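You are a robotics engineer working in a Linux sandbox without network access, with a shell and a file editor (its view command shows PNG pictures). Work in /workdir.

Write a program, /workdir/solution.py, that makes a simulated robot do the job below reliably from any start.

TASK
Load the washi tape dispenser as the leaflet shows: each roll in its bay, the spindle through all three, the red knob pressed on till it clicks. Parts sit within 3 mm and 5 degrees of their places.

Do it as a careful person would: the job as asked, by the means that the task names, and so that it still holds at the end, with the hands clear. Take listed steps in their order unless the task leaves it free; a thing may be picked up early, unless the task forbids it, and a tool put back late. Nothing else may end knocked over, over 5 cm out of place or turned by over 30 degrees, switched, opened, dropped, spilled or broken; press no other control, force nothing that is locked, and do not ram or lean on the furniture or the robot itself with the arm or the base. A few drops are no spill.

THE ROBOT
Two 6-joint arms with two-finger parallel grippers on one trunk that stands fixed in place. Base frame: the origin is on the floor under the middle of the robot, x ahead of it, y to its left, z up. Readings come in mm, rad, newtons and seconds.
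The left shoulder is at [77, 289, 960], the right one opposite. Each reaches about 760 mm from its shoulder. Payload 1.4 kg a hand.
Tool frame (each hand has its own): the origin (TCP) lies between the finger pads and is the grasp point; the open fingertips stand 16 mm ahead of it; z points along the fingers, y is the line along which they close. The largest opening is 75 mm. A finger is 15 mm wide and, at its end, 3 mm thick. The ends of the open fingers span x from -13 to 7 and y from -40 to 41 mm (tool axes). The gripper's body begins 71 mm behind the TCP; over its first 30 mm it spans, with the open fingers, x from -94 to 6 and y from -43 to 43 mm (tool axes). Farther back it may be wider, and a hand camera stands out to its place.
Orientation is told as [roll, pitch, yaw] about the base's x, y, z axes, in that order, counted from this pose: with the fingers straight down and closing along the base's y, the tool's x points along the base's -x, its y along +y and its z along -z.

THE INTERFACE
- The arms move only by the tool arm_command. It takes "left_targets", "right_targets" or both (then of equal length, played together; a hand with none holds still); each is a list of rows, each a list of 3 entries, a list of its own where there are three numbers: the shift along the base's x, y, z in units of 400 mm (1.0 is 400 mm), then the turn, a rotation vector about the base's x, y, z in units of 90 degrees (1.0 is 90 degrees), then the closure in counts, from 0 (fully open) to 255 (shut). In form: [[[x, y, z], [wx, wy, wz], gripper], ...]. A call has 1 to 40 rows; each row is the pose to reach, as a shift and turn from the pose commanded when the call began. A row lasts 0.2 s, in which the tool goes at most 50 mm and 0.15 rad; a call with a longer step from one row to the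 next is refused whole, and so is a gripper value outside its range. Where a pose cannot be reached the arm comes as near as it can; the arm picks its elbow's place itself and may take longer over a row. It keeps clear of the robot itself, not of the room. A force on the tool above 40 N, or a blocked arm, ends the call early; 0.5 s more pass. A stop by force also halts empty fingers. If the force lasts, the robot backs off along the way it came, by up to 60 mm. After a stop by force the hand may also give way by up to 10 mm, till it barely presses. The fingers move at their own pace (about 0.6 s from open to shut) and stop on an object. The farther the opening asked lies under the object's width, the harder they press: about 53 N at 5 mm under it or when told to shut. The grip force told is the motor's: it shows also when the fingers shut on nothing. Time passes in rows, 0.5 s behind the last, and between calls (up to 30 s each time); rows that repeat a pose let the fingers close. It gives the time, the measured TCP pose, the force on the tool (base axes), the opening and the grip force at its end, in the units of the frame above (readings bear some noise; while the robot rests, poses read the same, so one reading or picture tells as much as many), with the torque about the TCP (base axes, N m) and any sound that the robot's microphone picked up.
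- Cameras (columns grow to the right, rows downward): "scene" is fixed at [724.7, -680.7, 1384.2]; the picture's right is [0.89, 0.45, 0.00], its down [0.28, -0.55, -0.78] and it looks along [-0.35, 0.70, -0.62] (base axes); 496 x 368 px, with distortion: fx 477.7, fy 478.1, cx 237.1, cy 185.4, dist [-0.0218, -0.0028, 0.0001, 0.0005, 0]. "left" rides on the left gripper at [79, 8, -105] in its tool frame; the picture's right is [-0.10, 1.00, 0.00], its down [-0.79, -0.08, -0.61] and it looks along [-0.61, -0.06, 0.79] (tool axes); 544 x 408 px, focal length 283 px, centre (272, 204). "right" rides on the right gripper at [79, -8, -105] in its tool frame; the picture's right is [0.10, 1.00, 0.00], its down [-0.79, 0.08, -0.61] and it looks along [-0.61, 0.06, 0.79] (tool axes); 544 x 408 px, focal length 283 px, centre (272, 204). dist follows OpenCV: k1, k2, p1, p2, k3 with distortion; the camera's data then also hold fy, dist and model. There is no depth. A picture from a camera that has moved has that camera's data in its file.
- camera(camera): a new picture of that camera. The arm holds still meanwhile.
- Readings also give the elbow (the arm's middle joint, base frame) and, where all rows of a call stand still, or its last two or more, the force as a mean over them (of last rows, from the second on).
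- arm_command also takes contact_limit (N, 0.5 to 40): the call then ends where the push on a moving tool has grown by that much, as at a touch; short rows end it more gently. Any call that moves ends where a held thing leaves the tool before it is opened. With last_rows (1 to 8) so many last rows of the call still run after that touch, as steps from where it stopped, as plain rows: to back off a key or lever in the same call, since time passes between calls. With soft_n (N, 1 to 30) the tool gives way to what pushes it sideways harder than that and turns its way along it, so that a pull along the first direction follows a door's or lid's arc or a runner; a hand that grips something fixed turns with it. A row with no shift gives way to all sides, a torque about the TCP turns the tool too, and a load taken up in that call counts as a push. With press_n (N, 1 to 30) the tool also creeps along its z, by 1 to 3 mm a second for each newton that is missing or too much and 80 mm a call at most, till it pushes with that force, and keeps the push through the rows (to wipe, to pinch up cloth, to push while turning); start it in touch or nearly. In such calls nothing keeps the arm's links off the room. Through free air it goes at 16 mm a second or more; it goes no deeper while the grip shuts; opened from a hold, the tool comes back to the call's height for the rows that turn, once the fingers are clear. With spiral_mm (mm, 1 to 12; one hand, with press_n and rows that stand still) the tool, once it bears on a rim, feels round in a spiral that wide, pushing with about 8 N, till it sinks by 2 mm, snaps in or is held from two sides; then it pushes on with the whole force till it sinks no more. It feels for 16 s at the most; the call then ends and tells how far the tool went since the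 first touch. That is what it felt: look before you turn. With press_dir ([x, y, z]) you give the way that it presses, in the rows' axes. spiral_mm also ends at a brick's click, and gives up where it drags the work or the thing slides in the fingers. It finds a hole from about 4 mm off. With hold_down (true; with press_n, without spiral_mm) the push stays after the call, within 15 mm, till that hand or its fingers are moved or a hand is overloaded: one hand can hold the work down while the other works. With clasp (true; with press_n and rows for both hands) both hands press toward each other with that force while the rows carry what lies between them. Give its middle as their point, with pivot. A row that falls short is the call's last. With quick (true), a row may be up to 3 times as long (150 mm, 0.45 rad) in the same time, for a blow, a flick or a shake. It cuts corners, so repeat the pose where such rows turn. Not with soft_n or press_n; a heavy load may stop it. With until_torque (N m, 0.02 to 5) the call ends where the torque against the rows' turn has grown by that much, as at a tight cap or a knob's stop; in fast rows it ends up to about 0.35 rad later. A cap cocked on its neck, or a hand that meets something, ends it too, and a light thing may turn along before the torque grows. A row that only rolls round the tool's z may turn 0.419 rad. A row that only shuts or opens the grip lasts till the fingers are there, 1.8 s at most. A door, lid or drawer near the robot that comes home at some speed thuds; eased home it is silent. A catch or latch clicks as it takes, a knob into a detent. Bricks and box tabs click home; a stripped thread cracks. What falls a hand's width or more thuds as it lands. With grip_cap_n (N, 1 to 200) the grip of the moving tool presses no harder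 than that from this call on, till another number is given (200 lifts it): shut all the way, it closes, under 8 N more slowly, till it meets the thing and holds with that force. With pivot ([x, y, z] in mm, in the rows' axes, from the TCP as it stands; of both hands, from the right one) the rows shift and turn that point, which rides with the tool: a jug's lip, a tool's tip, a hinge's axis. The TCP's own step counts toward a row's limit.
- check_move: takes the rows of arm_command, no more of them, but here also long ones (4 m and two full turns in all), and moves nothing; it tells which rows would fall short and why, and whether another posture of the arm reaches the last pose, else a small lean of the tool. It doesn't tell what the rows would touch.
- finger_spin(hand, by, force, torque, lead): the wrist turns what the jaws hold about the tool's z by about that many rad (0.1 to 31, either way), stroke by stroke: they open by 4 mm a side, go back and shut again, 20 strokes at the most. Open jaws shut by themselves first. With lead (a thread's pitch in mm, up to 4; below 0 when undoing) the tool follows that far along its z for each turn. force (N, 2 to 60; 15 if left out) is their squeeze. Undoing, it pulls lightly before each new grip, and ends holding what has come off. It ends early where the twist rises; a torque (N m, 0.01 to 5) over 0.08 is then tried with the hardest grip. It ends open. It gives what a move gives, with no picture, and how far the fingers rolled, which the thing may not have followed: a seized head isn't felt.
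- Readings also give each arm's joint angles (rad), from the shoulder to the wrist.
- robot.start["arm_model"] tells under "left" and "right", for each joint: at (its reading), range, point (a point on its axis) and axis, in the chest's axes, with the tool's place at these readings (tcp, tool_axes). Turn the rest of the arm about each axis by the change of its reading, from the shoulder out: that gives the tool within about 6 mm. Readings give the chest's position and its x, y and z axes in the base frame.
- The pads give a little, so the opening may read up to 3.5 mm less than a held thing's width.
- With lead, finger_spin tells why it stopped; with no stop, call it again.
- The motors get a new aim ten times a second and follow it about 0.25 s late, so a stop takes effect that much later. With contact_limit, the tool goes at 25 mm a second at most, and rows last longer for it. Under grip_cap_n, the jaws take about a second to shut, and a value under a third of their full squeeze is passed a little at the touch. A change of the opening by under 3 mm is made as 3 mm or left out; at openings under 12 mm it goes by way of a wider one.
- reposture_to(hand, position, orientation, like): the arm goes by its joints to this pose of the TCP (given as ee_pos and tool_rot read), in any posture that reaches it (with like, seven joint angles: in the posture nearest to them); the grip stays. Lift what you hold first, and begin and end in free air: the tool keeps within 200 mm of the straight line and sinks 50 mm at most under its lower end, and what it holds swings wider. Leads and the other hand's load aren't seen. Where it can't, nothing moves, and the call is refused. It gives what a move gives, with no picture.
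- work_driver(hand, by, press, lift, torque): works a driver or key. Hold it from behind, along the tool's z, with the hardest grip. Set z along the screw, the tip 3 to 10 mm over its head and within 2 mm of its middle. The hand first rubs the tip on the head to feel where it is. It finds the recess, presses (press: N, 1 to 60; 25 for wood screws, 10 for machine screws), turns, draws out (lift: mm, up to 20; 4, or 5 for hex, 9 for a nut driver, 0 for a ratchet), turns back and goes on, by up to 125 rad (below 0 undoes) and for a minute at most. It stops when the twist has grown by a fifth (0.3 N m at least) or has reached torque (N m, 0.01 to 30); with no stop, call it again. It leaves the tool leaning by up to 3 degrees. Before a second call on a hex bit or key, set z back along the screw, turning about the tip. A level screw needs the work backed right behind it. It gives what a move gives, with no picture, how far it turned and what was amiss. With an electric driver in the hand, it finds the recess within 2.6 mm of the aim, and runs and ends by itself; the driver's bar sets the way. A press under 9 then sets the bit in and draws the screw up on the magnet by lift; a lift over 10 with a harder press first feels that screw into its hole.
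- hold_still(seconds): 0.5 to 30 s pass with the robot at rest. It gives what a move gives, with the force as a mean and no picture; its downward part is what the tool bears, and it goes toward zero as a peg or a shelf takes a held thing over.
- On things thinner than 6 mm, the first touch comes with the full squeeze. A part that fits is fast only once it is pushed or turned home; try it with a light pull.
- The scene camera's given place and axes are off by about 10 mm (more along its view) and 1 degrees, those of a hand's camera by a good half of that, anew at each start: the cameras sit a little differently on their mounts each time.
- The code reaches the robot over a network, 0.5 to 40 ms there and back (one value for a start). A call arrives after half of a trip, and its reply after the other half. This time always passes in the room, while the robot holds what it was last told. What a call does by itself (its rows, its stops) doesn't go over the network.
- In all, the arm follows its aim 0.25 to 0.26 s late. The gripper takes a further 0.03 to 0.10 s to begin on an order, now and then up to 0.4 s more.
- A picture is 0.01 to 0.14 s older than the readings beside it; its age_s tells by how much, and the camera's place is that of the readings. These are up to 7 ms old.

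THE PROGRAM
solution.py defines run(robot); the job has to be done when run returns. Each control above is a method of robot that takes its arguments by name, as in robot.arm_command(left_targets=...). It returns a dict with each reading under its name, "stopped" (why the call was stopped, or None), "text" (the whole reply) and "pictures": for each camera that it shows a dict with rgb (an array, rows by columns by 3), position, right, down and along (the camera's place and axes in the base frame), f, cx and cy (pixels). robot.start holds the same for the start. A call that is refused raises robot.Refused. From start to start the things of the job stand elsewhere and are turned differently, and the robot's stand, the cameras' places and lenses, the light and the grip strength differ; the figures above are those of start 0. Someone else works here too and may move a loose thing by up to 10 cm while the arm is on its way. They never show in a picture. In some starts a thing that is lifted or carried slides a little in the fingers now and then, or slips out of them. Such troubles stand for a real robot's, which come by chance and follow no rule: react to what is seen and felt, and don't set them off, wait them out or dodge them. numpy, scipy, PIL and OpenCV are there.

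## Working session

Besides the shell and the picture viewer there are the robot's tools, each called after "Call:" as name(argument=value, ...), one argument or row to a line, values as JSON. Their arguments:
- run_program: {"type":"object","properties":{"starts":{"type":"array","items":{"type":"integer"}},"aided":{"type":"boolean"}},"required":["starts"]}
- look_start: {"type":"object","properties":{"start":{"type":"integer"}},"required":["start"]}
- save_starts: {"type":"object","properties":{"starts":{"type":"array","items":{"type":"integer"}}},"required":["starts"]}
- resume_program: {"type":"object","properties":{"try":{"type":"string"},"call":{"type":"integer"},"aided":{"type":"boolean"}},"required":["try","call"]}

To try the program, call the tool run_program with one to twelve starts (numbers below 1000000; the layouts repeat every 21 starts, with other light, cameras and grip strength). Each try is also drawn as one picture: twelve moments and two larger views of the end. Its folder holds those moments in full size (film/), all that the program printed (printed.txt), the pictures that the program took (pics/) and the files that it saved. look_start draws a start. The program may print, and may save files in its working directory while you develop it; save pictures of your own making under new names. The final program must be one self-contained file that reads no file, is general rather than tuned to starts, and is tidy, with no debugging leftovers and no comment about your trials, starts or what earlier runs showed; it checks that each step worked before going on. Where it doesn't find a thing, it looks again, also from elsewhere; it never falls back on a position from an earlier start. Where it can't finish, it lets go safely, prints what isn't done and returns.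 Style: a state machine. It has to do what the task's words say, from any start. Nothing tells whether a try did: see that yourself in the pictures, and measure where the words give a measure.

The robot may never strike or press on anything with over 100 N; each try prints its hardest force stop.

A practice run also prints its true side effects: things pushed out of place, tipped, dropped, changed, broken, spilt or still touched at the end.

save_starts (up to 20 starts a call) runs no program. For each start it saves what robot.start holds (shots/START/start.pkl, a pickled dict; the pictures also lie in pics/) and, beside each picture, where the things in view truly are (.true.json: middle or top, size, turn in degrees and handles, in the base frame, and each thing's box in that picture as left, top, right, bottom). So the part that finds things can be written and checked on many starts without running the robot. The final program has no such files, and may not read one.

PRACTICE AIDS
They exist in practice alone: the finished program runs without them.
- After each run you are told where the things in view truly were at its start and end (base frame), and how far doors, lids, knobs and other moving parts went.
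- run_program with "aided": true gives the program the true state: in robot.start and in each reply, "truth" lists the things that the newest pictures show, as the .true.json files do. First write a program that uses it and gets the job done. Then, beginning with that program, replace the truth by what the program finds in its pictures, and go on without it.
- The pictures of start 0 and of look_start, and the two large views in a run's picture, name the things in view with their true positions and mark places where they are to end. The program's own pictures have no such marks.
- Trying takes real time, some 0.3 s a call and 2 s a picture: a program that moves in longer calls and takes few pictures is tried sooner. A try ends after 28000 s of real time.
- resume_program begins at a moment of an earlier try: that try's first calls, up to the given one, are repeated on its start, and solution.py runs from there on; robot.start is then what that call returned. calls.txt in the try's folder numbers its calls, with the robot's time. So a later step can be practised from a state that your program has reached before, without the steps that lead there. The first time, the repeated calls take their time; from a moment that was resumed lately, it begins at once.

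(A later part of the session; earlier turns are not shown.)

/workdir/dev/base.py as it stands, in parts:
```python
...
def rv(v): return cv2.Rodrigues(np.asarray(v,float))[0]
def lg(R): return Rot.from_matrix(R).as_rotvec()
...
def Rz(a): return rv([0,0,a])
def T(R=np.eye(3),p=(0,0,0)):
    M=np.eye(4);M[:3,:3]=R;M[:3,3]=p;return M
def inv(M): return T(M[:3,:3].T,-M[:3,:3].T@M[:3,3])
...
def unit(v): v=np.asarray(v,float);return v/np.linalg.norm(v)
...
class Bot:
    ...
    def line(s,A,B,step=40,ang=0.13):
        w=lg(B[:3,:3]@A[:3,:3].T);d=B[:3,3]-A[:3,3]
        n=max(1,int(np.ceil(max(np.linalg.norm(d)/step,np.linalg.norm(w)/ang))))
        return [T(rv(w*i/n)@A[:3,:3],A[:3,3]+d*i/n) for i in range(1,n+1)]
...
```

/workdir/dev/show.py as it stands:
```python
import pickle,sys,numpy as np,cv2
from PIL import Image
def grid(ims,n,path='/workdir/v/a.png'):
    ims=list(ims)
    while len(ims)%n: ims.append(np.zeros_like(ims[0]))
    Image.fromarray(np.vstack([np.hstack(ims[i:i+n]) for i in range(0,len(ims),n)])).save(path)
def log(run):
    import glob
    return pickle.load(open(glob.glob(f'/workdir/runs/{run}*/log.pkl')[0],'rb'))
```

View /workdir/v/a.png

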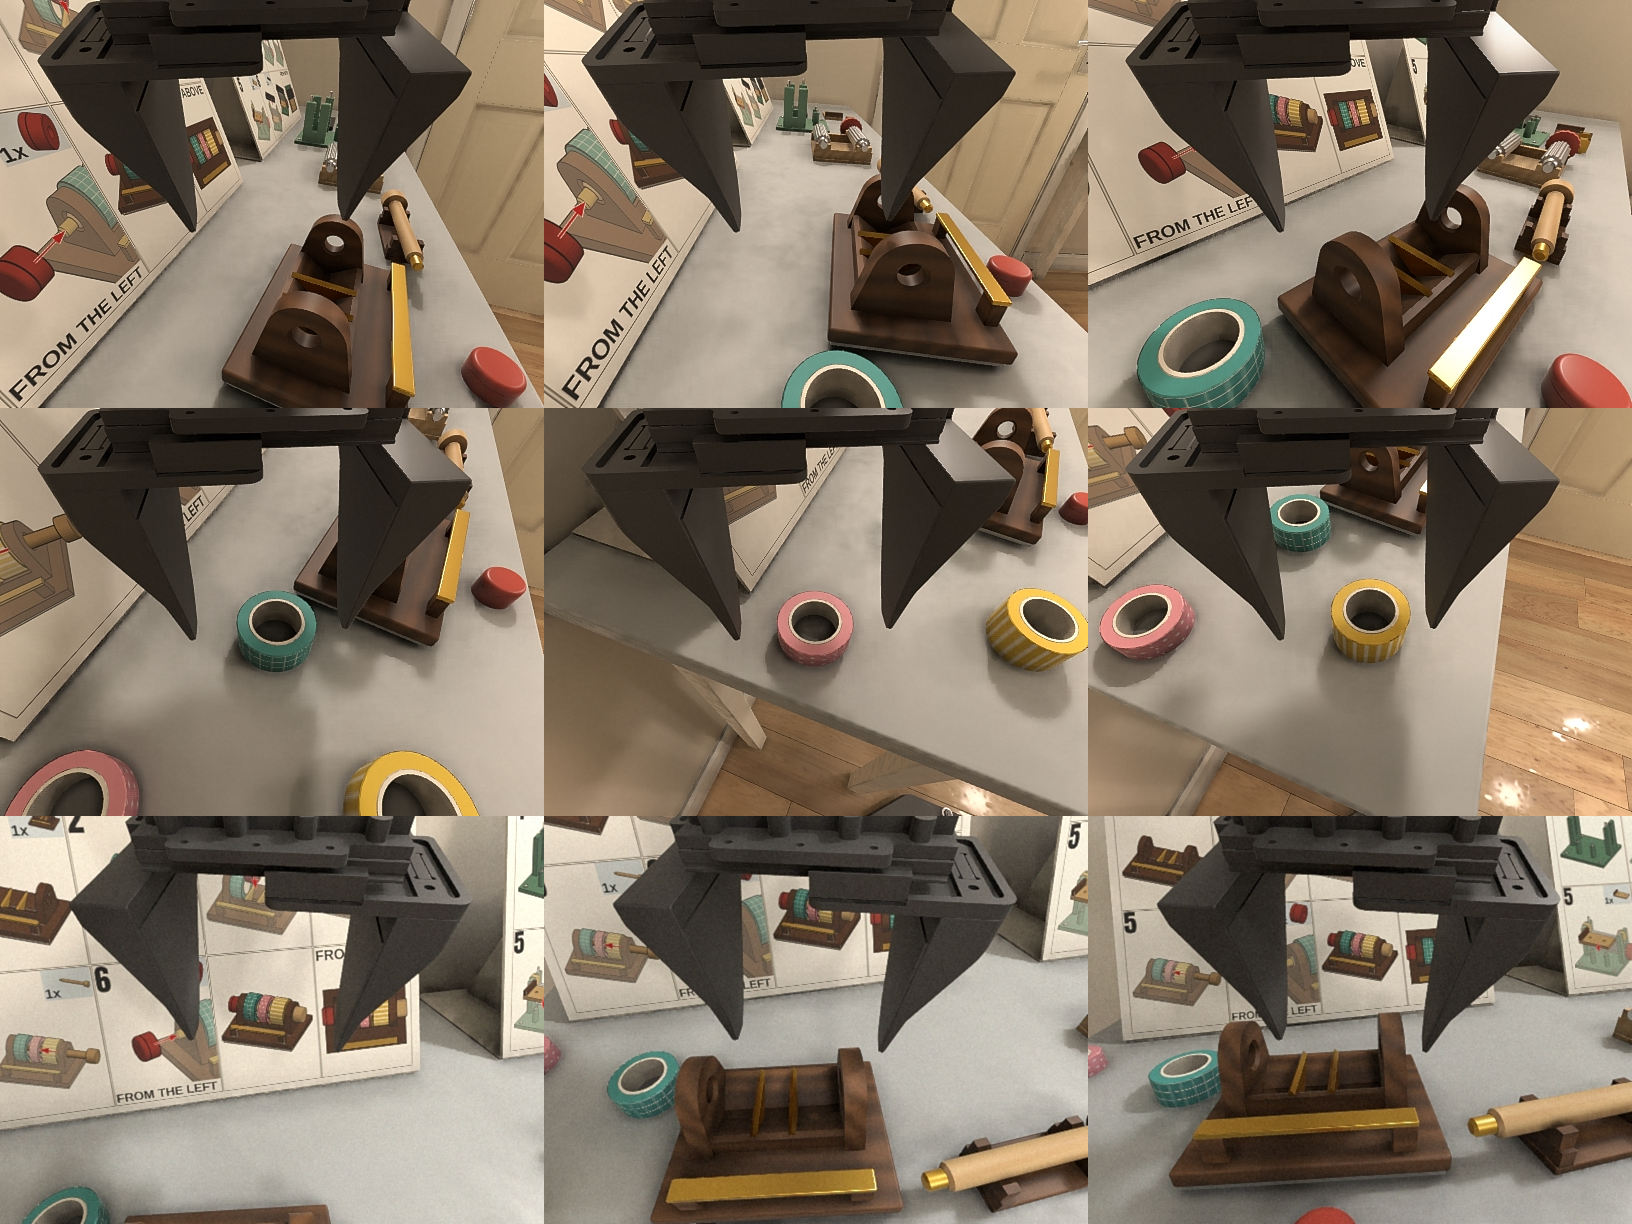

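View /workdir/v/b.png

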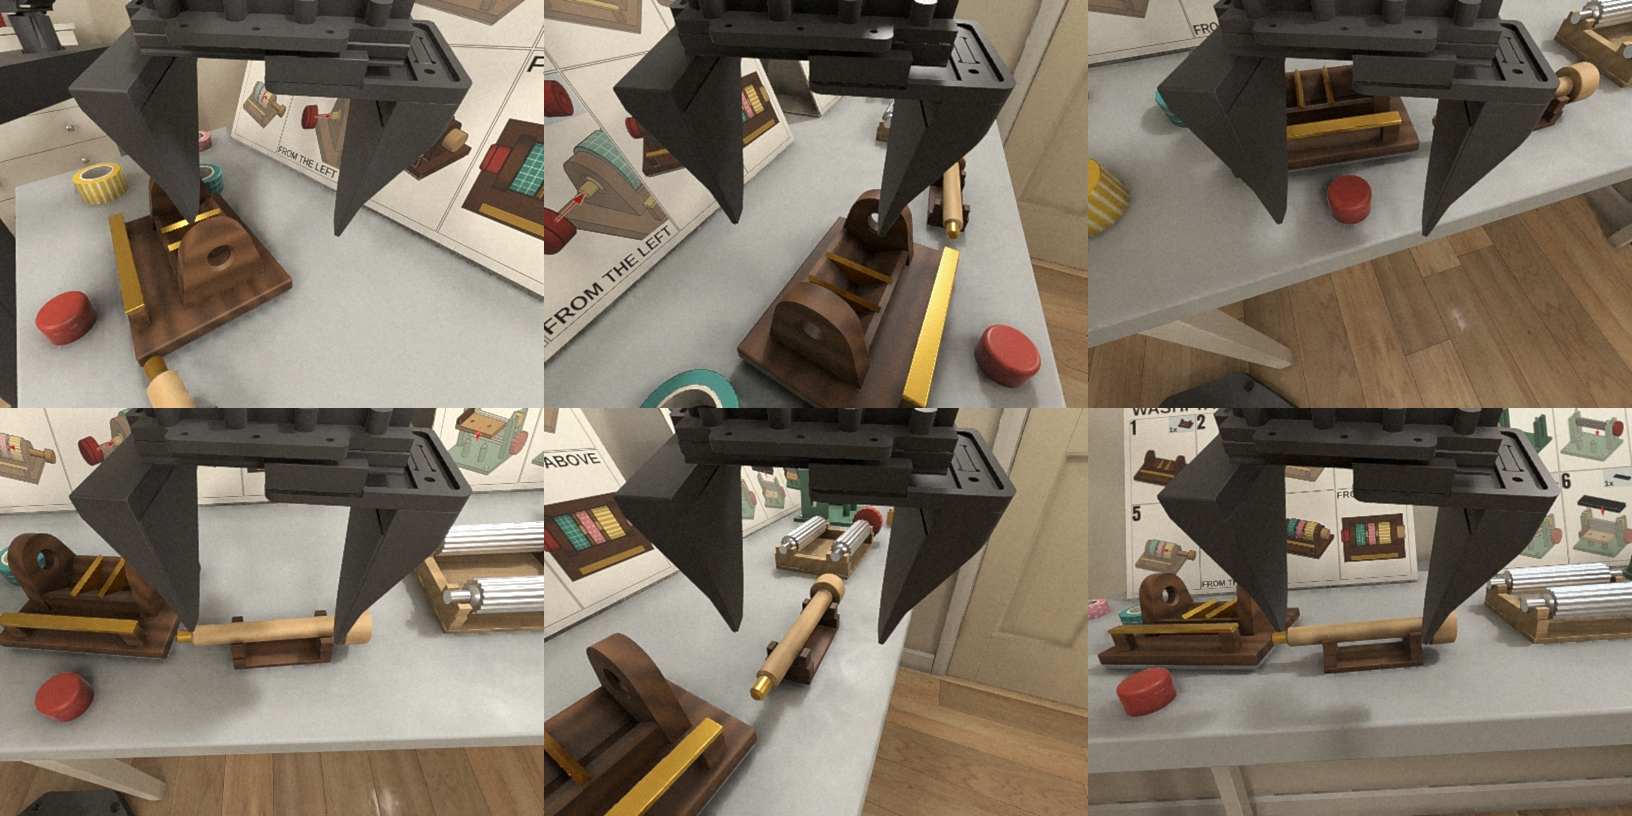

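```bash
cd /workdir/dev; cat >> show.py <<'E'
def zoom(im,x0,y0,w,h,k=4,g=0.6,ticks=True):
    c=(255*(im[y0:y0+h,x0:x0+w]/255.)**g).astype(np.uint8)
    z=cv2.resize(c,None,fx=k,fy=k,interpolation=cv2.INTER_CUBIC)
    if ticks:
        for x in range((x0+19)//20*20,x0+w,20):
            X=int((x-x0+.5)*k);cv2.line(z,(X,0),(X,8),(0,255,255),1);cv2.putText(z,str(x),(X-12,20),0,.4,(0,255,255),1)
        for y in range((y0+19)//20*20,y0+h,20):
            Y=int((y-y0+.5)*k);cv2.line(z,(0,Y),(8,Y),(0,255,255),1);cv2.putText(z,str(y),(10,Y+4),0,.4,(0,255,255),1)
    return z
E
python3 - <<'E'
from show import *
L=log('004')
ims=[np.ascontiguousarray(r['pictures'][c]['rgb'][::-1,::-1]) for t,c,r in L]
grid([zoom(ims[7],100,208,270,200,3),zoom(ims[8],70,188,300,200,3)[:,45:855],zoom(ims[2],185,180,270,228,3)[:600],zoom(ims[1],240,168,270,200,3)],2)
E
```

```text
(no output)
```

View /workdir/v/a.png

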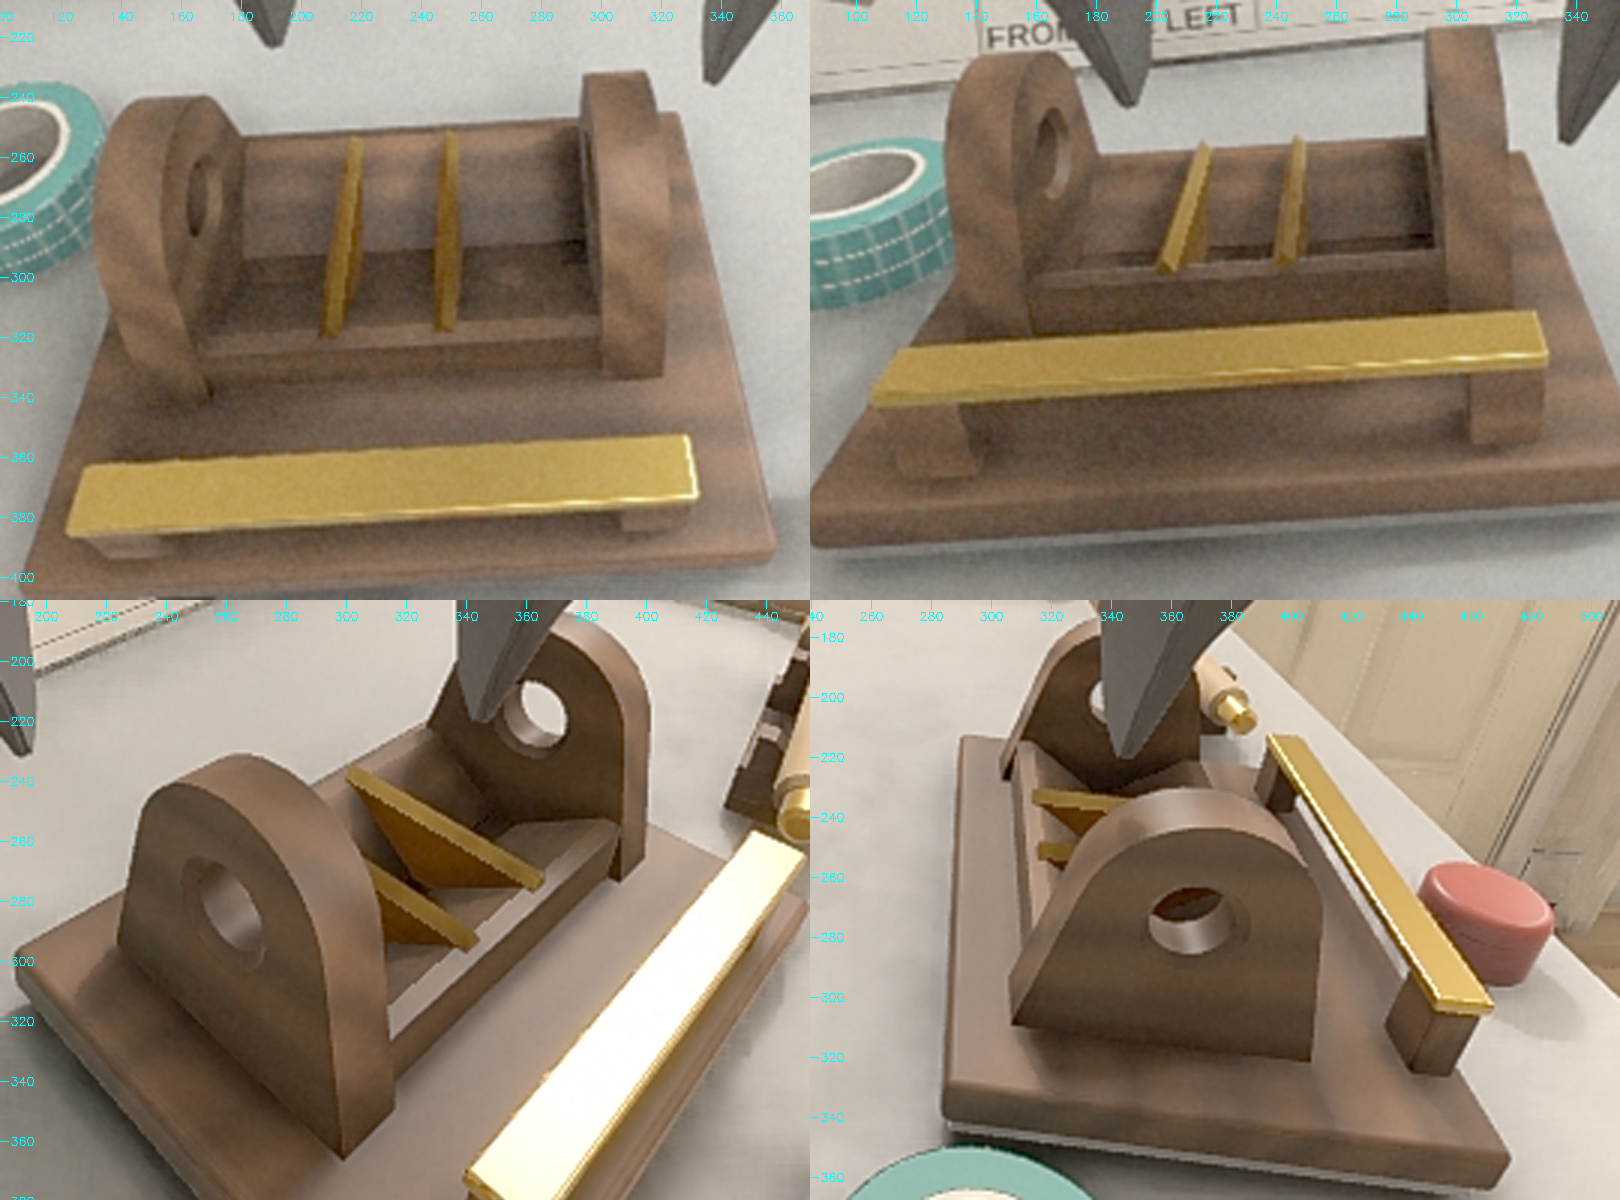

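```bash
cd /workdir/dev; cat > ba0.py <<'E'
from base import *
from show import *
from scipy.optimize import least_squares
np.set_printoptions(precision=2,suppress=True,linewidth=150)
L=log('004')
P0=dict(zb=10,xo=52,xi=40,y0=10,w=26,z0=44,zs=20,cx=50,cy0=-45,cy1=-35,cz=28,d1=-12,d2=8,dw=22,dz=30)
def pts(p):
    g=lambda k:p[k]
    return dict(cfl=[-g('cx'),g('cy0'),g('cz')],cbl=[-g('cx'),g('cy1'),g('cz')],cbr=[g('cx'),g('cy1'),g('cz')],cfr=[g('cx'),g('cy0'),g('cz')],
     bfr=[65.5,-48.5,10],bbr=[65.5,48.5,10],bfl=[-65.5,-48.5,10],bbl=[-65.5,48.5,10],
     rof=[g('xo'),g('y0')-g('w'),10],rif=[g('xi'),g('y0')-g('w'),10],lif=[-g('xi'),g('y0')-g('w'),10],lof=[-g('xo'),g('y0')-g('w'),10],lob=[-g('xo'),g('y0')+g('w'),10],los=[-g('xo'),g('y0')+g('w'),g('zs')],
     hl=[-g('xo'),g('y0'),g('z0')],hr=[g('xi'),g('y0'),g('z0')],
     d1b=[g('d1'),g('y0')+g('dw'),g('dz')],d1f=[g('d1'),g('y0')-g('dw'),g('dz')],d2b=[g('d2'),g('y0')+g('dw'),g('dz')],d2f=[g('d2'),g('y0')-g('dw'),g('dz')])
O={7:((100,208,0,0),dict(cfl=(68,535),cbl=(85,466),cbr=(688,435),cfr=(697,497),bfr=(775,550),bbr=(680,113),bfl=(25,575),rof=(663,376),rif=(603,379),lif=(212,402),d1b=(355,138),d1f=(328,335),d2b=(451,133),d2f=(446,330))),
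2:((185,180,0,600),dict(lof=(343,1160),lif=(393,1107),lob=(118,943),hl=(225,912),rif=(620,881),rof=(643,858),hr=(535,712),bbl=(15,950),bfr=(808,905),d2b=(352,772),d2f=(540,880),d1f=(475,942),cbl=(468,1177),cbr=(755,831),cfr=(803,855))),
1:((240,168,810,600),dict(lob=(1013,1024),lof=(1311,1061),los=(1010,975),hl=(1195,918),bbl=(943,1090),bfl=(1510,1155),bbr=(960,738),cbl=(1437,1003),cfl=(1493,1005),cbr=(1267,735),cfr=(1300,738)))}
S=T(Rz(-52*D),[481,-105,740])
def camT(p): return T(np.array([p['right'],p['down'],p['along']]).T,p['position'])
def res(x):
    p=dict(zip(P0,x));Q=pts(p);r=[]
    for j,(i,((x0,y0,ox,oy),ob)) in enumerate(O.items()):
        pic=L[i][2]['pictures'][L[i][1]];d=x[len(P0)+6*j:][:6]
        M=inv(camT(pic))@S@T(rv(d[3:]),d[:3])
        for k,(X,Y) in ob.items():
            c=M[:3,:3]@Q[k]+M[:3,3]
            r+=[272+pic['f']*c[0]/c[2]-(544-x0-(X-ox)/3),204+pic['f']*c[1]/c[2]-(408-y0-(Y-oy)/3)]
    return np.array(r)
s=least_squares(res,np.r_[list(P0.values()),np.zeros(18)],loss='soft_l1')
print({k:round(v,1) for k,v in zip(P0,s.x.tolist())},s.fun.std());x=s.x[len(P0):].reshape(-1,6);x[:,3:]/=D;print(x)
print([L[i][2]['pictures'][L[i][1]]['f'] for i in O])
E
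python3 ba0.py
```

```text
{'zb': 80.6, 'xo': 50.6, 'xi': 39.1, 'y0': 8.9, 'w': 28.0, 'z0': 39.6, 'zs': 22.6, 'cx': 50.9, 'cy0': -46.1, 'cy1': -36.8, 'cz': 28.7, 'd1': -13.6, 'd2': 8.8, 'dw': 23.2, 'dz': 25.3} 0.8027144347703451
[[-2.4  18.11 -0.3   2.57 -2.73  1.58]
 [10.52  3.36  9.71  4.25 -0.37 -3.89]
 [13.08  2.07  5.6   4.55 -0.61 -4.18]]
[282.9, 282.9, 282.9]
```

```bash
cd /workdir/dev; cat > vis.py <<'E'
from base import *
from scipy.spatial import ConvexHull
class Solid:
    """Convex pieces and points along their edges."""
    def __init__(s): s.planes=[];s.verts=[];s.rows=[];s.tags=[];s._a=None
    def edge(s,a,b,n1,n2,sharp,step,tag,w=1.):
        L=np.linalg.norm(b-a);n=int(L/step+0.613)or 1
        for t in (np.arange(n)+.5)/n:
            s.rows.append(np.r_[a+(b-a)*t,(b-a)/L,n1,n2,sharp,w*min(1,L/n/step)]);s.tags.append(tag)
    def prism(s,poly,x0,x1,tag='',step=3.,ends=(1,1),w=1.,sharp=True):
        poly=np.asarray(poly,float);d=np.roll(poly,-1,0)-poly
        N=np.c_[np.zeros(len(d)),d[:,1],-d[:,0]];N/=np.linalg.norm(N,axis=1)[:,None]
        A=np.c_[np.full(len(d),x0),poly];B=np.c_[np.full(len(d),x1),poly];X=np.array([1.,0,0])
        s.planes.append(np.vstack([np.c_[N,-(N*A).sum(1)],[-1,0,0,x0],[1,0,0,-x1]]));s.verts.append(np.vstack([A,B]))
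        for i in range(len(d)):
            j=(i+1)%len(d)
            s.edge(A[i],B[i],N[i-1],N[i],sharp and N[i-1]@N[i]<.8,step,tag,w)
            if ends[0]: s.edge(A[i],A[j],-X,N[i],sharp,step,tag,w)
            if ends[1]: s.edge(B[i],B[j],X,N[i],sharp,step,tag,w)
    def hull(s,V,tag='',step=3.):
        V=np.asarray(V,float);h=ConvexHull(V);s.planes.append(h.equations);s.verts.append(V)
        for i,nb in enumerate(h.neighbors):
            for k,j in enumerate(nb):
                if j>i and h.equations[i,:3]@h.equations[j,:3]<.9999:
                    a,b=np.delete(h.simplices[i],k);s.edge(V[a],V[b],h.equations[i,:3],h.equations[j,:3],False,step,tag)
    def ring(s,x,side,c,r,tag='',n=24,w=1.):
        P=np.c_[np.full(n,x),circle(r,n,c)];N=np.array([side,0.,0])
        for i in range(n): s.edge(P[i-1],P[i],N,N,True,2*np.pi*r/n,tag,w)
    @property
    def a(s):
        if s._a is None: s._a=np.array(s.rows)
        return s._a
    def hides(s,eye,P):
        """which points P lie behind or inside the solid, seen from eye (own frame)"""
        hid=np.zeros(len(P),bool);d=P-eye;L=np.linalg.norm(d,axis=1)
        for pl in s.planes:
            e=pl[:,:3]@eye+pl[:,3]+.12;k=d@pl[:,:3].T;k[np.abs(k)<1e-9]=1e-9
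            t=-e/k
            t0=np.where(k<0,t,0).max(1);t1=np.where(k>0,t,1).min(1)
            hid|=np.minimum(t1,1)>t0
        return hid
    def visible(s,eye):
        a=s.a;v=eye-a[:,:3];f1=(v*a[:,6:9]).sum(1)>0;f2=(v*a[:,9:12]).sum(1)>0
        i=np.flatnonzero((f1!=f2)|(f1&f2&(a[:,12]>0)))
        return i[~s.hides(eye,a[i,:3])]
def circle(r,n=40,c=(0,0),a0=0,a1=None):
    t=np.arange(n)*2*np.pi/n if a1 is None else np.linspace(a0,a1,n)
    return np.c_[c[0]+r*np.cos(t),c[1]+r*np.sin(t)]*(1 if a1 is not None else 1)
def rect(y0,y1,z0,z1): return [(y0,z0),(y1,z0),(y1,z1),(y0,z1)]
def app(M,P): return np.asarray(P)@M[:3,:3].T+M[:3,3]
class View:
    def __init__(s,p):
        s.rgb=p['rgb'];s.h,s.w=s.rgb.shape[:2]
        U,_,V=np.linalg.svd(np.array([p['right'],p['down'],p['along']]).T)
        s.T=T(U@V,p['position']);s.f=np.array([p['f'],p.get('fy',p['f'])]);s.c=np.array([p['cx'],p['cy']])-.5
        s.dist=np.array(p.get('dist',np.zeros(5)),float)
        s.im=cv2.GaussianBlur(s.rgb.astype(np.float32),(0,0),.6);s.blocked=np.zeros((s.h,s.w),bool)
    def proj(s,P):
        x=P[...,:2]/np.maximum(P[...,2:],1)
        if s.dist.any():
            k1,k2,p1,p2,k3=s.dist;r=np.minimum((x**2).sum(-1),1.5);u,v=x[...,0],x[...,1];g=1+r*(k1+r*(k2+r*k3))
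            x=np.stack([u*g+2*p1*u*v+p2*(r+2*u*u),v*g+p1*(r+2*v*v)+2*p2*u*v],-1)
        return x*s.f+s.c
    def at(s,im,uv): return cv2.remap(im,uv[...,0].astype(np.float32),uv[...,1].astype(np.float32),cv2.INTER_LINEAR,borderMode=cv2.BORDER_REPLICATE)
    def free(s,uv,m=2):
        ok=(uv[:,0]>m)&(uv[:,0]<s.w-1-m)&(uv[:,1]>m)&(uv[:,1]<s.h-1-m)
        i=np.round(uv[ok]).astype(int);ok[ok]=~s.blocked[i[:,1],i[:,0]];return ok
    def samples(s,sol,M,others=()):
        i=sol.visible(inv(M)[:3,3]);P=app(M,sol.a[i,:3])
        ok=(P[:,2]>20)&s.free(s.proj(P))
        for o,Mo in others:
            Mi=inv(Mo);ok&=~o.hides(Mi[:3,3],app(Mi,P))
        i=i[ok];P=P[ok];uv=s.proj(P);t=s.proj(P+sol.a[i,3:6]@M[:3,:3].T)-uv
        L=np.linalg.norm(t,axis=1)+1e-9;t/=L[:,None]
        return i,uv,np.c_[-t[:,1],t[:,0]],sol.a[i,13]*np.minimum(1,L*P[:,2]/s.f[0]*1.3)
    def edges(s,uv,n,reach):
        """offsets and strengths of the colour steps along each normal"""
        o=np.arange(-reach-2,reach+2.1,.5);t=np.c_[n[:,1],-n[:,0]]
        G=uv[:,None]+o[None,:,None]*n[:,None]
        I=sum(s.at(s.im,G+k*t[:,None]) for k in(-1.5,0,1.5))/3
        g=np.linalg.norm(I[:,2:]-I[:,:-2],axis=2);lum=I[:,1:-1].mean(2)
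        a,b,c=g[:,:-2],g[:,1:-1],g[:,2:]
        peak=(b>a)&(b>=c)
        off=o[2:-2]+.25*(a-c)/np.minimum(a-2*b+c,-1e-6)
        k=b/(3+.05*lum[:,1:-1])
        return np.where(peak,off,0),np.where(peak,k*k/(1+k*k)*(1+np.minimum(k,6)/6)/2,0)
def twist(d): return T(rv(d[3:]),d[:3])
def untwist(M): return np.r_[M[:3,3],lg(M[:3,:3])]
def pose_jac(v,M,P,n):
    C=app(M,P);z=C[:,2];nf=n*v.f
    g=np.c_[nf/z[:,None],-(nf*C[:,:2]).sum(1)/z**2]@M[:3,:3]
    return np.c_[g,np.cross(P,g)]
def match(off,st,r,sig):
    w=st*np.exp(-.5*((off-r[:,None])/sig)**2);S=w.sum(1)
    return (w*off).sum(1)/(S+1e-9),S/(S+.25)
def fit(v,sol,M,sigma=(15,15,15,.1,.1,.1),sigs=(6,4,2.5,1.5,1,.7),others=(),M0=None):
    M0=M if M0 is None else M0;W=np.diag(1/np.square(sigma)) if np.ndim(sigma)==1 else sigma
    H=W;score=0
    for sig in sigs:
        i,uv,n,w0=v.samples(sol,M,others)
        if len(i)<8: return M,0,W
        off,st=v.edges(uv,n,int(3*sig+1));P=sol.a[i,:3]
        for _ in range(4):
            r=((v.proj(app(M,P))-uv)*n).sum(1);y,w=match(off,st,r,sig);w=w*w0/(2*sig*sig+.3)
            Jm=pose_jac(v,M,P,n);H=Jm.T@(Jm*w[:,None])+W
            M=M@twist(np.linalg.solve(H,Jm.T@(w*(y-r))-W@untwist(inv(M0)@M)))
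    r=((v.proj(app(M,P))-uv)*n).sum(1)
    score=((st*np.exp(-.5*((off-r[:,None])/.8)**2)).max(1)*w0).sum()/w0.sum()
    return M,score,H
def shift_search(v,sol,M,reach=40,others=()):
    """turn the camera so that the model's edges meet the picture's best"""
    i,uv,n,w0=v.samples(sol,M,others)
    if len(i)<8: return M
    im=cv2.GaussianBlur(v.im,(0,0),1.2);gx=cv2.Sobel(im,-1,1,0)/8;gy=cv2.Sobel(im,-1,0,1)/8;lum=2+.03*im.mean(2)
    S=np.zeros((2*reach+1,2*reach+1));b=np.round(np.arctan2(n[:,1],n[:,0])/np.pi*8).astype(int)%8;p=np.round(uv).astype(int)
    for k in np.unique(b):
        g=np.linalg.norm(gx*np.float32(np.cos(k*np.pi/8))+gy*np.float32(np.sin(k*np.pi/8)),axis=2)/lum
        g=np.pad(cv2.GaussianBlur(g*g/(1+g*g),(0,0),1.5),reach)
        for (x,y),w in zip(p[b==k],w0[b==k]): S+=w*g[y:y+2*reach+1,x:x+2*reach+1]
    dy,dx=np.array(np.unravel_index(S.argmax(),S.shape))-reach
    c=(uv.mean(0)-v.c)/v.f;a=unit([*c,1]);b=unit([*(c+np.array([dx,dy])/v.f),1])
    return T(rv(np.cross(a,b)))@M
def draw(v,items,k=3,g=.7,box=None):
    im=cv2.resize((255*(v.rgb/255.)**g).astype(np.uint8),None,fx=k,fy=k,interpolation=cv2.INTER_CUBIC)
    for j,(sol,M) in enumerate(items):
        i,uv,n,w=v.samples(sol,M,[x for q,x in enumerate(items) if q!=j])
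        for p,q in zip(uv,n):
            t=np.array([q[1],-q[0]])*.7;a=(p-t+.5)*k-.5;b=(p+t+.5)*k-.5
            cv2.line(im,tuple((a*16).astype(int).tolist()),tuple((b*16).astype(int).tolist()),[(0,255,0),(0,255,255),(255,0,255),(0,80,255),(255,255,255)][j%5],1,cv2.LINE_AA,4)
    if box is not None:
        x,y,w,h=box;x=int(np.clip(x,0,v.w-w));y=int(np.clip(y,0,v.h-h));im=im[y*k:(y+h)*k,x*k:(x+w)*k]
    return np.ascontiguousarray(im[::-1,::-1])
E
cat > models.py <<'E'
from vis import *
SP=dict(bx=66,by=49,zb0=1.2,zb=10,xo=50.6,xi=39.1,y0=9,w=28,z0=40,R=24,zs=22,cx=50.9,cy0=-46,cy1=-37,cz=28.7,cz0=26,d1=-13.6,d2=8.8,dt=1.5,dw=23.2,dz=25.3,vw=25,vi=21,vz=22,rh=8,rc=10,px0=37,px1=47,py0=-45,py1=-38)
def stand_model(p):
    s=Solid();y0=p['y0']
    s.prism(rect(-p['by'],p['by'],p['zb0'],p['zb']),-p['bx'],p['bx'],'base')
    d=np.array([p['w'],p['zs']-p['z0']]);a=np.arctan2(d[1],d[0])+np.arccos(p['R']/np.linalg.norm(d))
    arch=[(y0-p['w'],p['zs']),(y0-p['w'],p['zb']),(y0+p['w'],p['zb']),(y0+p['w'],p['zs']),*circle(p['R'],22,(y0,p['z0']),a,np.pi-a)]
    for k in(-1,1):
        x0,x1=sorted([k*p['xi'],k*p['xo']]);s.prism(arch,x0,x1,'arch')
        s.ring(x0,-1,(y0,p['z0']),p['rc'],'hole',w=.5);s.ring(x1,1,(y0,p['z0']),p['rc'],'hole',w=.5)
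        s.prism(rect(p['py0'],p['py1'],p['zb'],p['cz0']),*sorted([k*p['px0'],k*p['px1']]),'post')
        q=[(y0,p['zb']),(y0+k*p['vw'],p['zb']),(y0+k*p['vw'],p['vz']),(y0+k*p['vi'],p['vz'])]
        s.prism(q[::k],-p['xi'],p['xi'],'cradle',ends=(0,0),w=.5)
    for x in(p['d1'],p['d2']): s.prism(rect(y0-p['dw'],y0+p['dw'],p['zb'],p['dz']),x-p['dt'],x+p['dt'],'divider')
    s.prism(rect(p['cy0'],p['cy1'],p['cz0'],p['cz']),-p['cx'],p['cx'],'cutter')
    return s
def calibrate(build,p,obs,free,sigs=(2,1.5,1,1,.7,.7),prior=3.):
    """obs: list of [view,M]; joint refinement of shape parameters and poses"""
    p=dict(p);p0=dict(p);nf=len(free)
    for sig in sigs:
        sol=build(p);dS=[]
        for k in free:
            for e in (1e-3,-1e-3):
                b=build({**p,k:p[k]+e}).a
                if b.shape==sol.a.shape: dS.append((b[:,:3]-sol.a[:,:3])/e);break
            else: dS.append(np.zeros_like(sol.a[:,:3]))
        H=np.eye(nf)/prior**2;g=np.array([p0[k]-p[k] for k in free])/prior**2;sc=[]
        for o in obs:
            v=o[0];oth=o[2] if len(o)>2 else ()
            o[1],s_,_=fit(v,sol,o[1],sigs=(sig,sig),others=oth);M=o[1];sc.append(s_)
            i,uv,n,w0=v.samples(sol,M,oth);off,st=v.edges(uv,n,int(3*sig+1));y,w=match(off,st,np.zeros(len(i)),sig);w=w*w0
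            Jm=pose_jac(v,M,sol.a[i,:3],n);Js=np.array([(Jm[:,:3]*d[i]).sum(1) for d in dS]).T
            A=Jm.T@(Jm*w[:,None])+np.eye(6)*1e-4;B=Js.T@(Jm*w[:,None]);K=B@np.linalg.inv(A)
            H+=Js.T@(Js*w[:,None])-K@B.T;g+=Js.T@(w*y)-K@(Jm.T@(w*y))
        for k,d in zip(free,np.linalg.solve(H,g)): p[k]+=d*1.3
        print(sig,np.round(np.mean(sc),3))
    return {k:round(float(x),2) for k,x in p.items()}
def dark_mask(v):
    im=v.im;m=(im.max(2)<95)&(im[...,0]-im[...,2]<.22*im[...,0]+3)
    m=cv2.morphologyEx(m.astype(np.uint8),cv2.MORPH_OPEN,np.ones((3,3)));n,l=cv2.connectedComponents(m)
    keep=np.unique(l[-60:][m[-60:]>0]);return cv2.dilate(np.isin(l,keep).astype(np.uint8),np.ones((5,5)))>0
E
cat > c1.py <<'E'
from models import *
from show import *
np.set_printoptions(precision=2,suppress=True,linewidth=150)
L=log('004');S=T(Rz(-52*D),[481,-105,740]);sol=stand_model(SP);obs=[]
for i in [1,2,7,8,9,10,12,14,3]:
    v=View(L[i][2]['pictures'][L[i][1]]);v.blocked=dark_mask(v);M0=inv(v.T)@S
    best=None
    for rr in(-4,0,4):
        M=shift_search(v,sol,T(Rz(rr*D))@M0);r=fit(v,sol,M,sigs=(6,6,4,4,2.5,1.5,1,.7))
        if best is None or r[1]>best[1]: best=r
    M,s,H=best;d=untwist(inv(M0)@M);print(i,round(s,2),d[:3],d[3:]/D);obs.append([v,M])
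p=calibrate(stand_model,SP,obs[:6],[k for k in SP if k not in('bx','zb')],sigs=(2,2,1.5,1.5,1,1,1,.7,.7,.7));print(p);sol=stand_model(p)
ims=[]
for v,M in obs[:6]:
    c=v.proj(app(M,[[0,0,25]]))[0];ims.append(draw(v,[(sol,M)],3,.6,(c[0]-135,c[1]-100,270,200)))
grid(ims,2);pickle.dump((p,[(o[1]) for o in obs]),open('c1.pkl','wb'))
E
time python3 c1.py
```

```text
1 0.45 [7.36 1.9  5.85] [ 5.89 -1.68 -4.47]
2 0.38 [11.7   3.77  5.92] [ 2.87 -1.19 -4.07]
7 0.33 [-3.34 10.89  2.77] [ 8.22 -3.04  2.38]
8 0.47 [-3.27 18.59  5.17] [ 0.82 -3.16  0.89]
9 0.5 [-9.23 10.03 -1.39] [ 2.33 -2.13  2.11]
10 0.5 [ 6.03 16.59  2.  ] [ 1.8  -3.29  2.05]
12 0.4 [ -6.45   7.9  -10.89] [-1.09 -3.05  2.33]
14 0.44 [-5.72 11.81 -6.68] [-0.89 -3.34  2.8 ]
3 0.34 [-9.84 -9.78  0.6 ] [-3.91  9.21 -8.52]
2 0.412
2 0.424
1.5 0.449
1.5 0.473
1 0.516
1 0.543
1 0.556
0.7 0.563
0.7 0.569
0.7 0.572
{'bx': 66.0, 'by': 48.51, 'zb0': 2.31, 'zb': 10.0, 'xo': 50.42, 'xi': 38.5, 'y0': 9.39, 'w': 27.79, 'z0': 39.13, 'R': 20.84, 'zs': 13.45, 'cx': 50.68, 'cy0': -45.18, 'cy1': -35.94, 'cz': 29.9, 'cz0': 27.18, 'd1': -13.29, 'd2': 9.41, 'dt': 0.02, 'dw': 23.2, 'dz': 21.94, 'vw': 24.89, 'vi': 21.0, 'vz': 24.35, 'rh': 8.0, 'rc': 8.89, 'px0': 35.86, 'px1': 46.53, 'py0': -43.72, 'py1': -38.01}
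real	0m11.215s
user	0m11.066s
sys	0m0.282s
```

View /workdir/v/a.png

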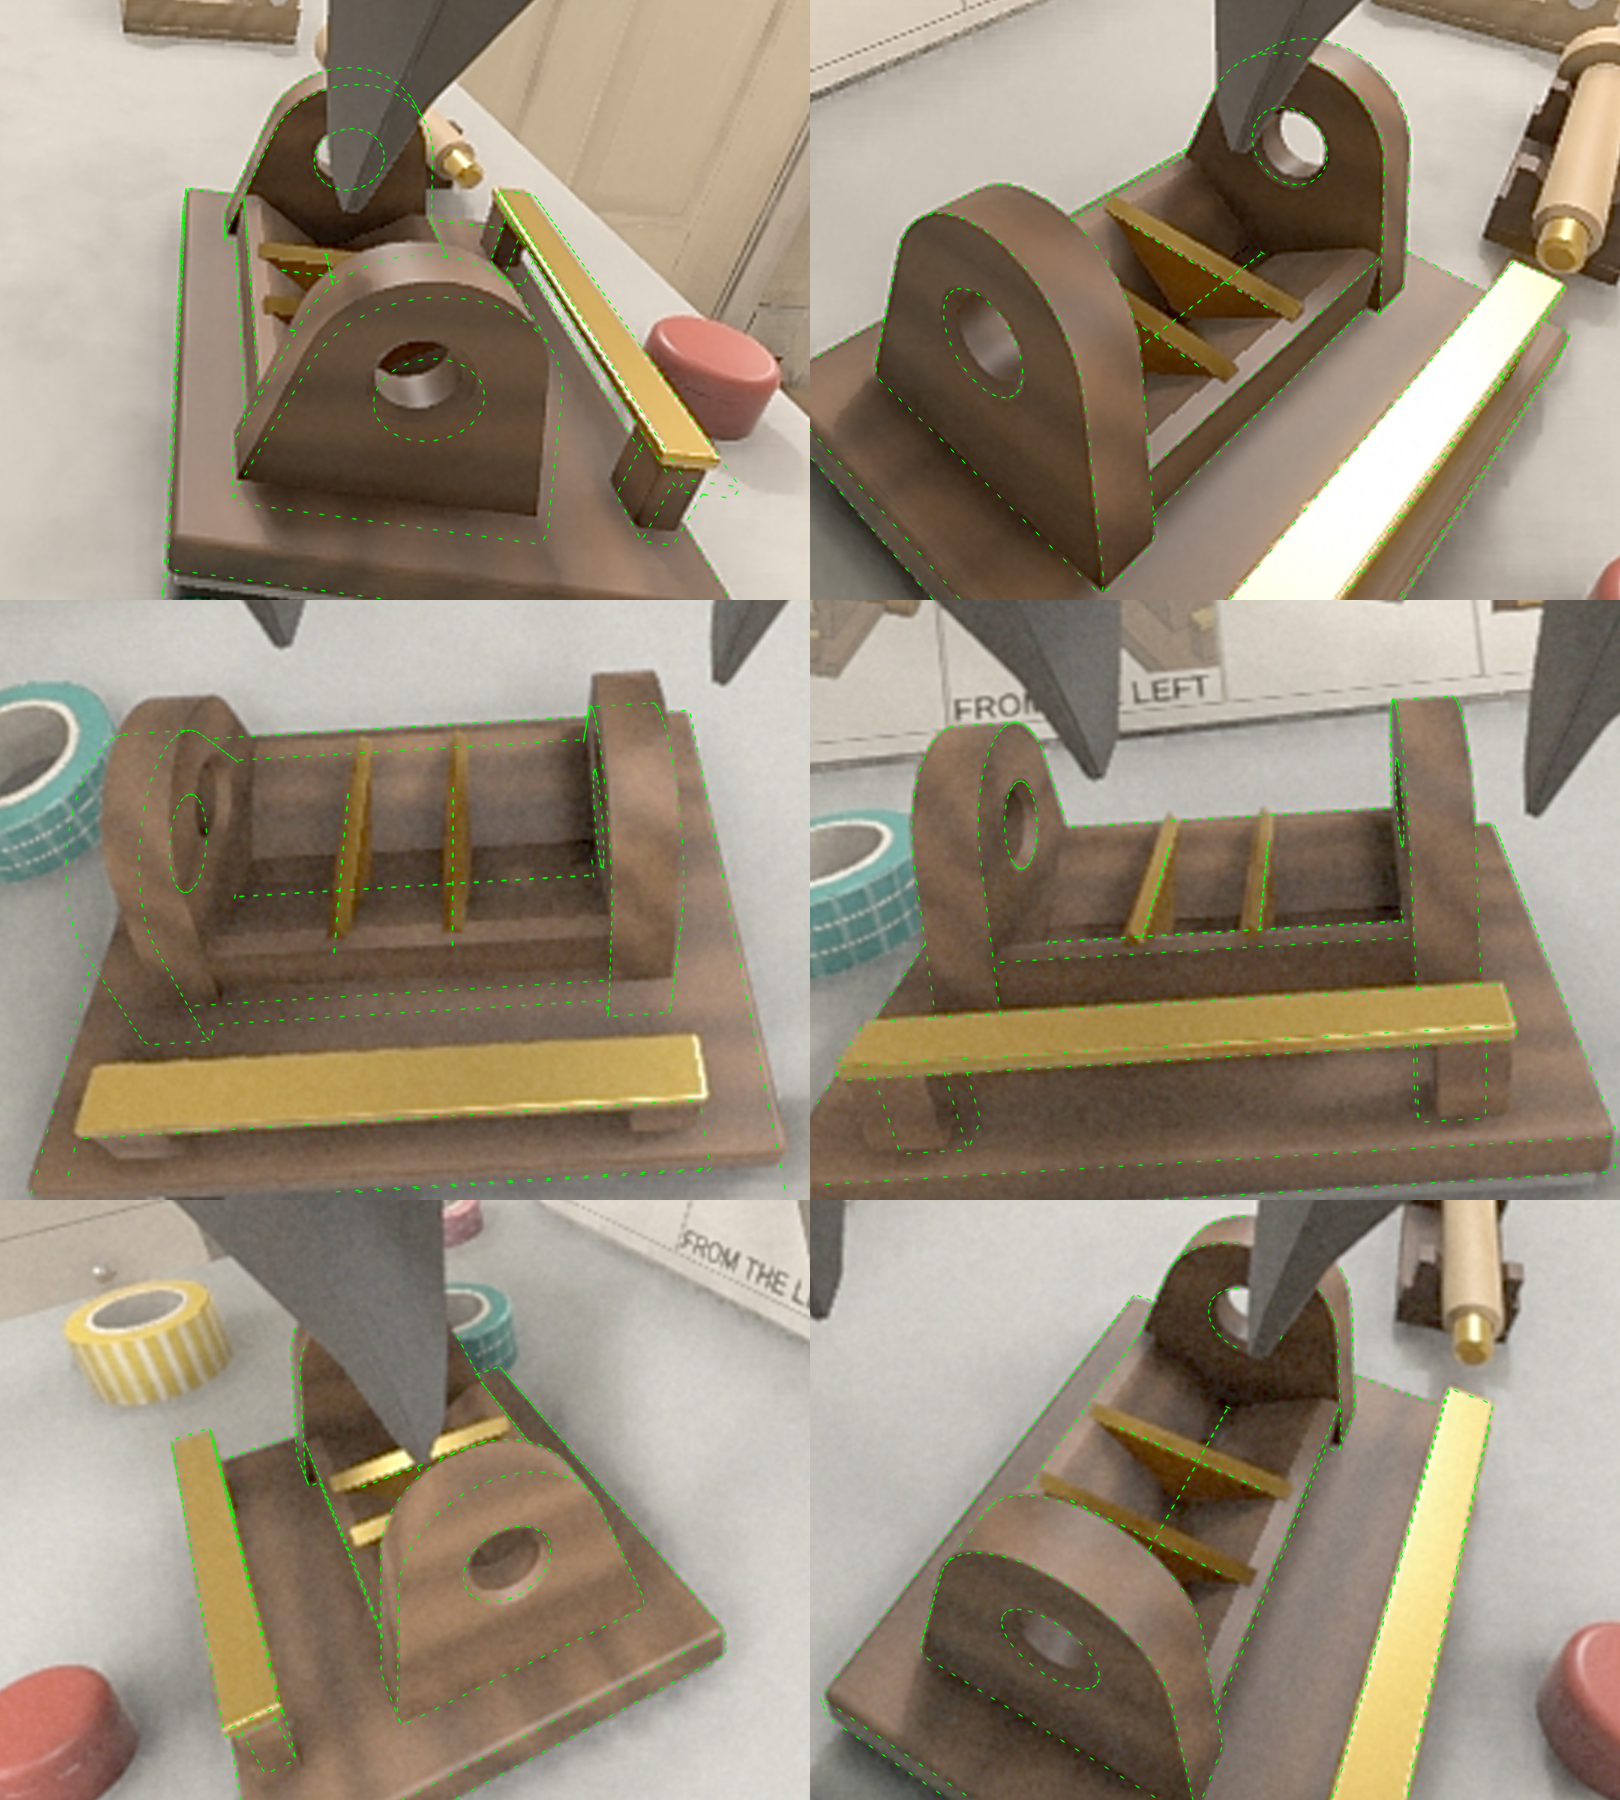

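```bash
cd /workdir/dev; python3 - <<'E'
import re
s=open('vis.py').read()
s=s.replace("def hull(s,V,tag='',step=3.):","def hull(s,V,tag='',step=3.,sharp=False):").replace("h.equations[j,:3],False,step,tag)","h.equations[j,:3],sharp,step,tag)")
s+='''
def multi_fit(v,sol,M0,n=16,spread=(0,0,0,.05,.05,.05),depth=8,reach=40,others=(),sigma=(15,15,15,.1,.1,.1),seed=0):
    rng=np.random.default_rng(seed);out=[]
    for k in range(n):
        M=M0@twist(rng.normal(size=6)*spread*(k>0));M[:3,3]+=unit(M[:3,3])*rng.normal()*depth*(k>0)
        if reach: M=shift_search(v,sol,M,reach,others)
        out.append(fit(v,sol,M,sigma,(4,3,2,1.2),others))
    out.sort(key=lambda r:-r[1])
    return max((fit(v,sol,r[0],sigma,(2,1.5,1,.7,.7),others) for r in out[:3]),key=lambda r:r[1])
'''
open('vis.py','w').write(s)
s=open('models.py').read()
s=re.sub(r"SP=dict\(.*\)\n","SP=dict(bx=66,by=48.5,zb0=6.3,zb=14,xo=50.4,xi=38.5,y0=9.4,w=27.8,z0=43.1,R=20.9,zs=17.5,cx=50.7,cy0=-45.2,cy1=-36,cz=33.9,cz0=31.2,d1=-13.6,d2=8.8,dt=1.3,dw=23.2,dz=30.5,dzs=28,vw=24.9,vi=21,vz=28.3,v0=12,rc=8.9,px0=35.9,px1=46.5,py0=-43.7,py1=-38)\n",s)
s=s.replace("""s.prism(rect(y0-p['dw'],y0+p['dw'],p['zb'],p['dz']),x-p['dt'],x+p['dt'],'divider')""","""
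        k=len(s.rows);s.prism([(-p['dt'],p['dzs']),(-p['dt'],p['zb']),(p['dt'],p['zb']),(p['dt'],p['dzs']),(0,p['dz'])],-p['dw'],p['dw'],'divider',ends=(0,0));s.place(k,T(Rz(np.pi/2),[x,y0,0]))""")
s=s.replace("q=[(y0,p['zb']),(y0+k*p['vw'],p['zb'])","q=[(y0,p['v0']),(y0+k*p['vw'],p['v0'])")
s=s.replace("m=(im.max(2)<95)&(im[...,0]-im[...,2]<.22*im[...,0]+3)","m=(im.max(2)<95)&(im[...,0]-im[...,2]<.25*im[...,0]+3)")
open('models.py','w').write(s)
s=open('vis.py').read()
s=s.replace("    def ring(","""    def place(s,k,M):
        \"\"\"move the last piece, whose edge points begin at k\"\"\"
        for r in s.rows[k:]: r[:12]=(r[:12].reshape(4,3)@M[:3,:3].T).ravel();r[:3]+=M[:3,3]
        s.planes[-1]=s.planes[-1]@inv(M);s.verts[-1]=app(M,s.verts[-1])
    def ring(""")
open('vis.py','w').write(s)
E
cat > c1.py <<'E'
from models import *
from show import *
np.set_printoptions(precision=2,suppress=True,linewidth=150)
L=log('004');S=T(Rz(-52*D),[481,-105,740]);sol=stand_model(SP);obs=[]
for i in [1,2,7,8,9,10,12,14,3]:
    v=View(L[i][2]['pictures'][L[i][1]]);v.blocked=dark_mask(v);M0=inv(v.T)@S
    M,s,H=multi_fit(v,sol,M0,24);d=untwist(inv(M0)@M);print(i,round(s,2),d[:3],d[3:]/D);obs.append([v,M])
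p=calibrate(stand_model,SP,obs[:8],[k for k in SP if k not in('bx','zb')],sigs=(1.5,1,1,1,1,.7,.7,.7,.7));print(p);sol=stand_model(p)
ims=[]
for v,M in obs[:6]:
    c=v.proj(app(M,[[0,0,25]]))[0];ims.append(draw(v,[(sol,M)],3,.6,(c[0]-135,c[1]-100,270,200)))
grid(ims,2);pickle.dump((p,[(o[1]) for o in obs]),open('c1.pkl','wb'))
E
time python3 c1.py
```

```text
1 0.66 [13.02  1.91  1.49] [ 5.2  -1.33 -3.95]
2 0.64 [9.18 2.7  5.91] [ 4.2  -0.11 -3.94]
7 0.56 [-2.39 16.79 -4.  ] [ 2.28 -2.22  2.21]
8 0.6 [-3.16 17.59  1.81] [ 2.16 -2.83  1.31]
9 0.62 [-7.55  9.83 -3.75] [ 2.59 -2.22  2.31]
10 0.71 [ 5.11 16.27 -0.56] [ 2.43 -1.98  2.12]
12 0.54 [ -5.72   6.16 -10.94] [ 1.66 -2.2   2.65]
14 0.59 [-3.07  9.19 -8.53] [ 1.44 -3.76  1.41]
3 0.53 [ 8.83 -9.15 -1.04] [ 3.3  -0.42 -5.99]
1.5 0.597
1 0.645
1 0.651
1 0.652
1 0.654
0.7 0.659
0.7 0.663
0.7 0.665
0.7 0.665
{'bx': 66.0, 'by': 48.87, 'zb0': 6.08, 'zb': 14.0, 'xo': 50.65, 'xi': 38.59, 'y0': 9.02, 'w': 27.78, 'z0': 42.95, 'R': 21.04, 'zs': 17.08, 'cx': 50.43, 'cy0': -45.81, 'cy1': -36.43, 'cz': 34.14, 'cz0': 31.31, 'd1': -13.67, 'd2': 8.49, 'dt': 1.93, 'dw': 23.2, 'dz': 32.18, 'dzs': 28.09, 'vw': 25.14, 'vi': 20.9, 'vz': 28.53, 'v0': 12.0, 'rc': 9.3, 'px0': 37.08, 'px1': 46.93, 'py0': -43.76, 'py1': -38.98}
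real	0m26.068s
user	0m24.832s
sys	0m1.327s
```

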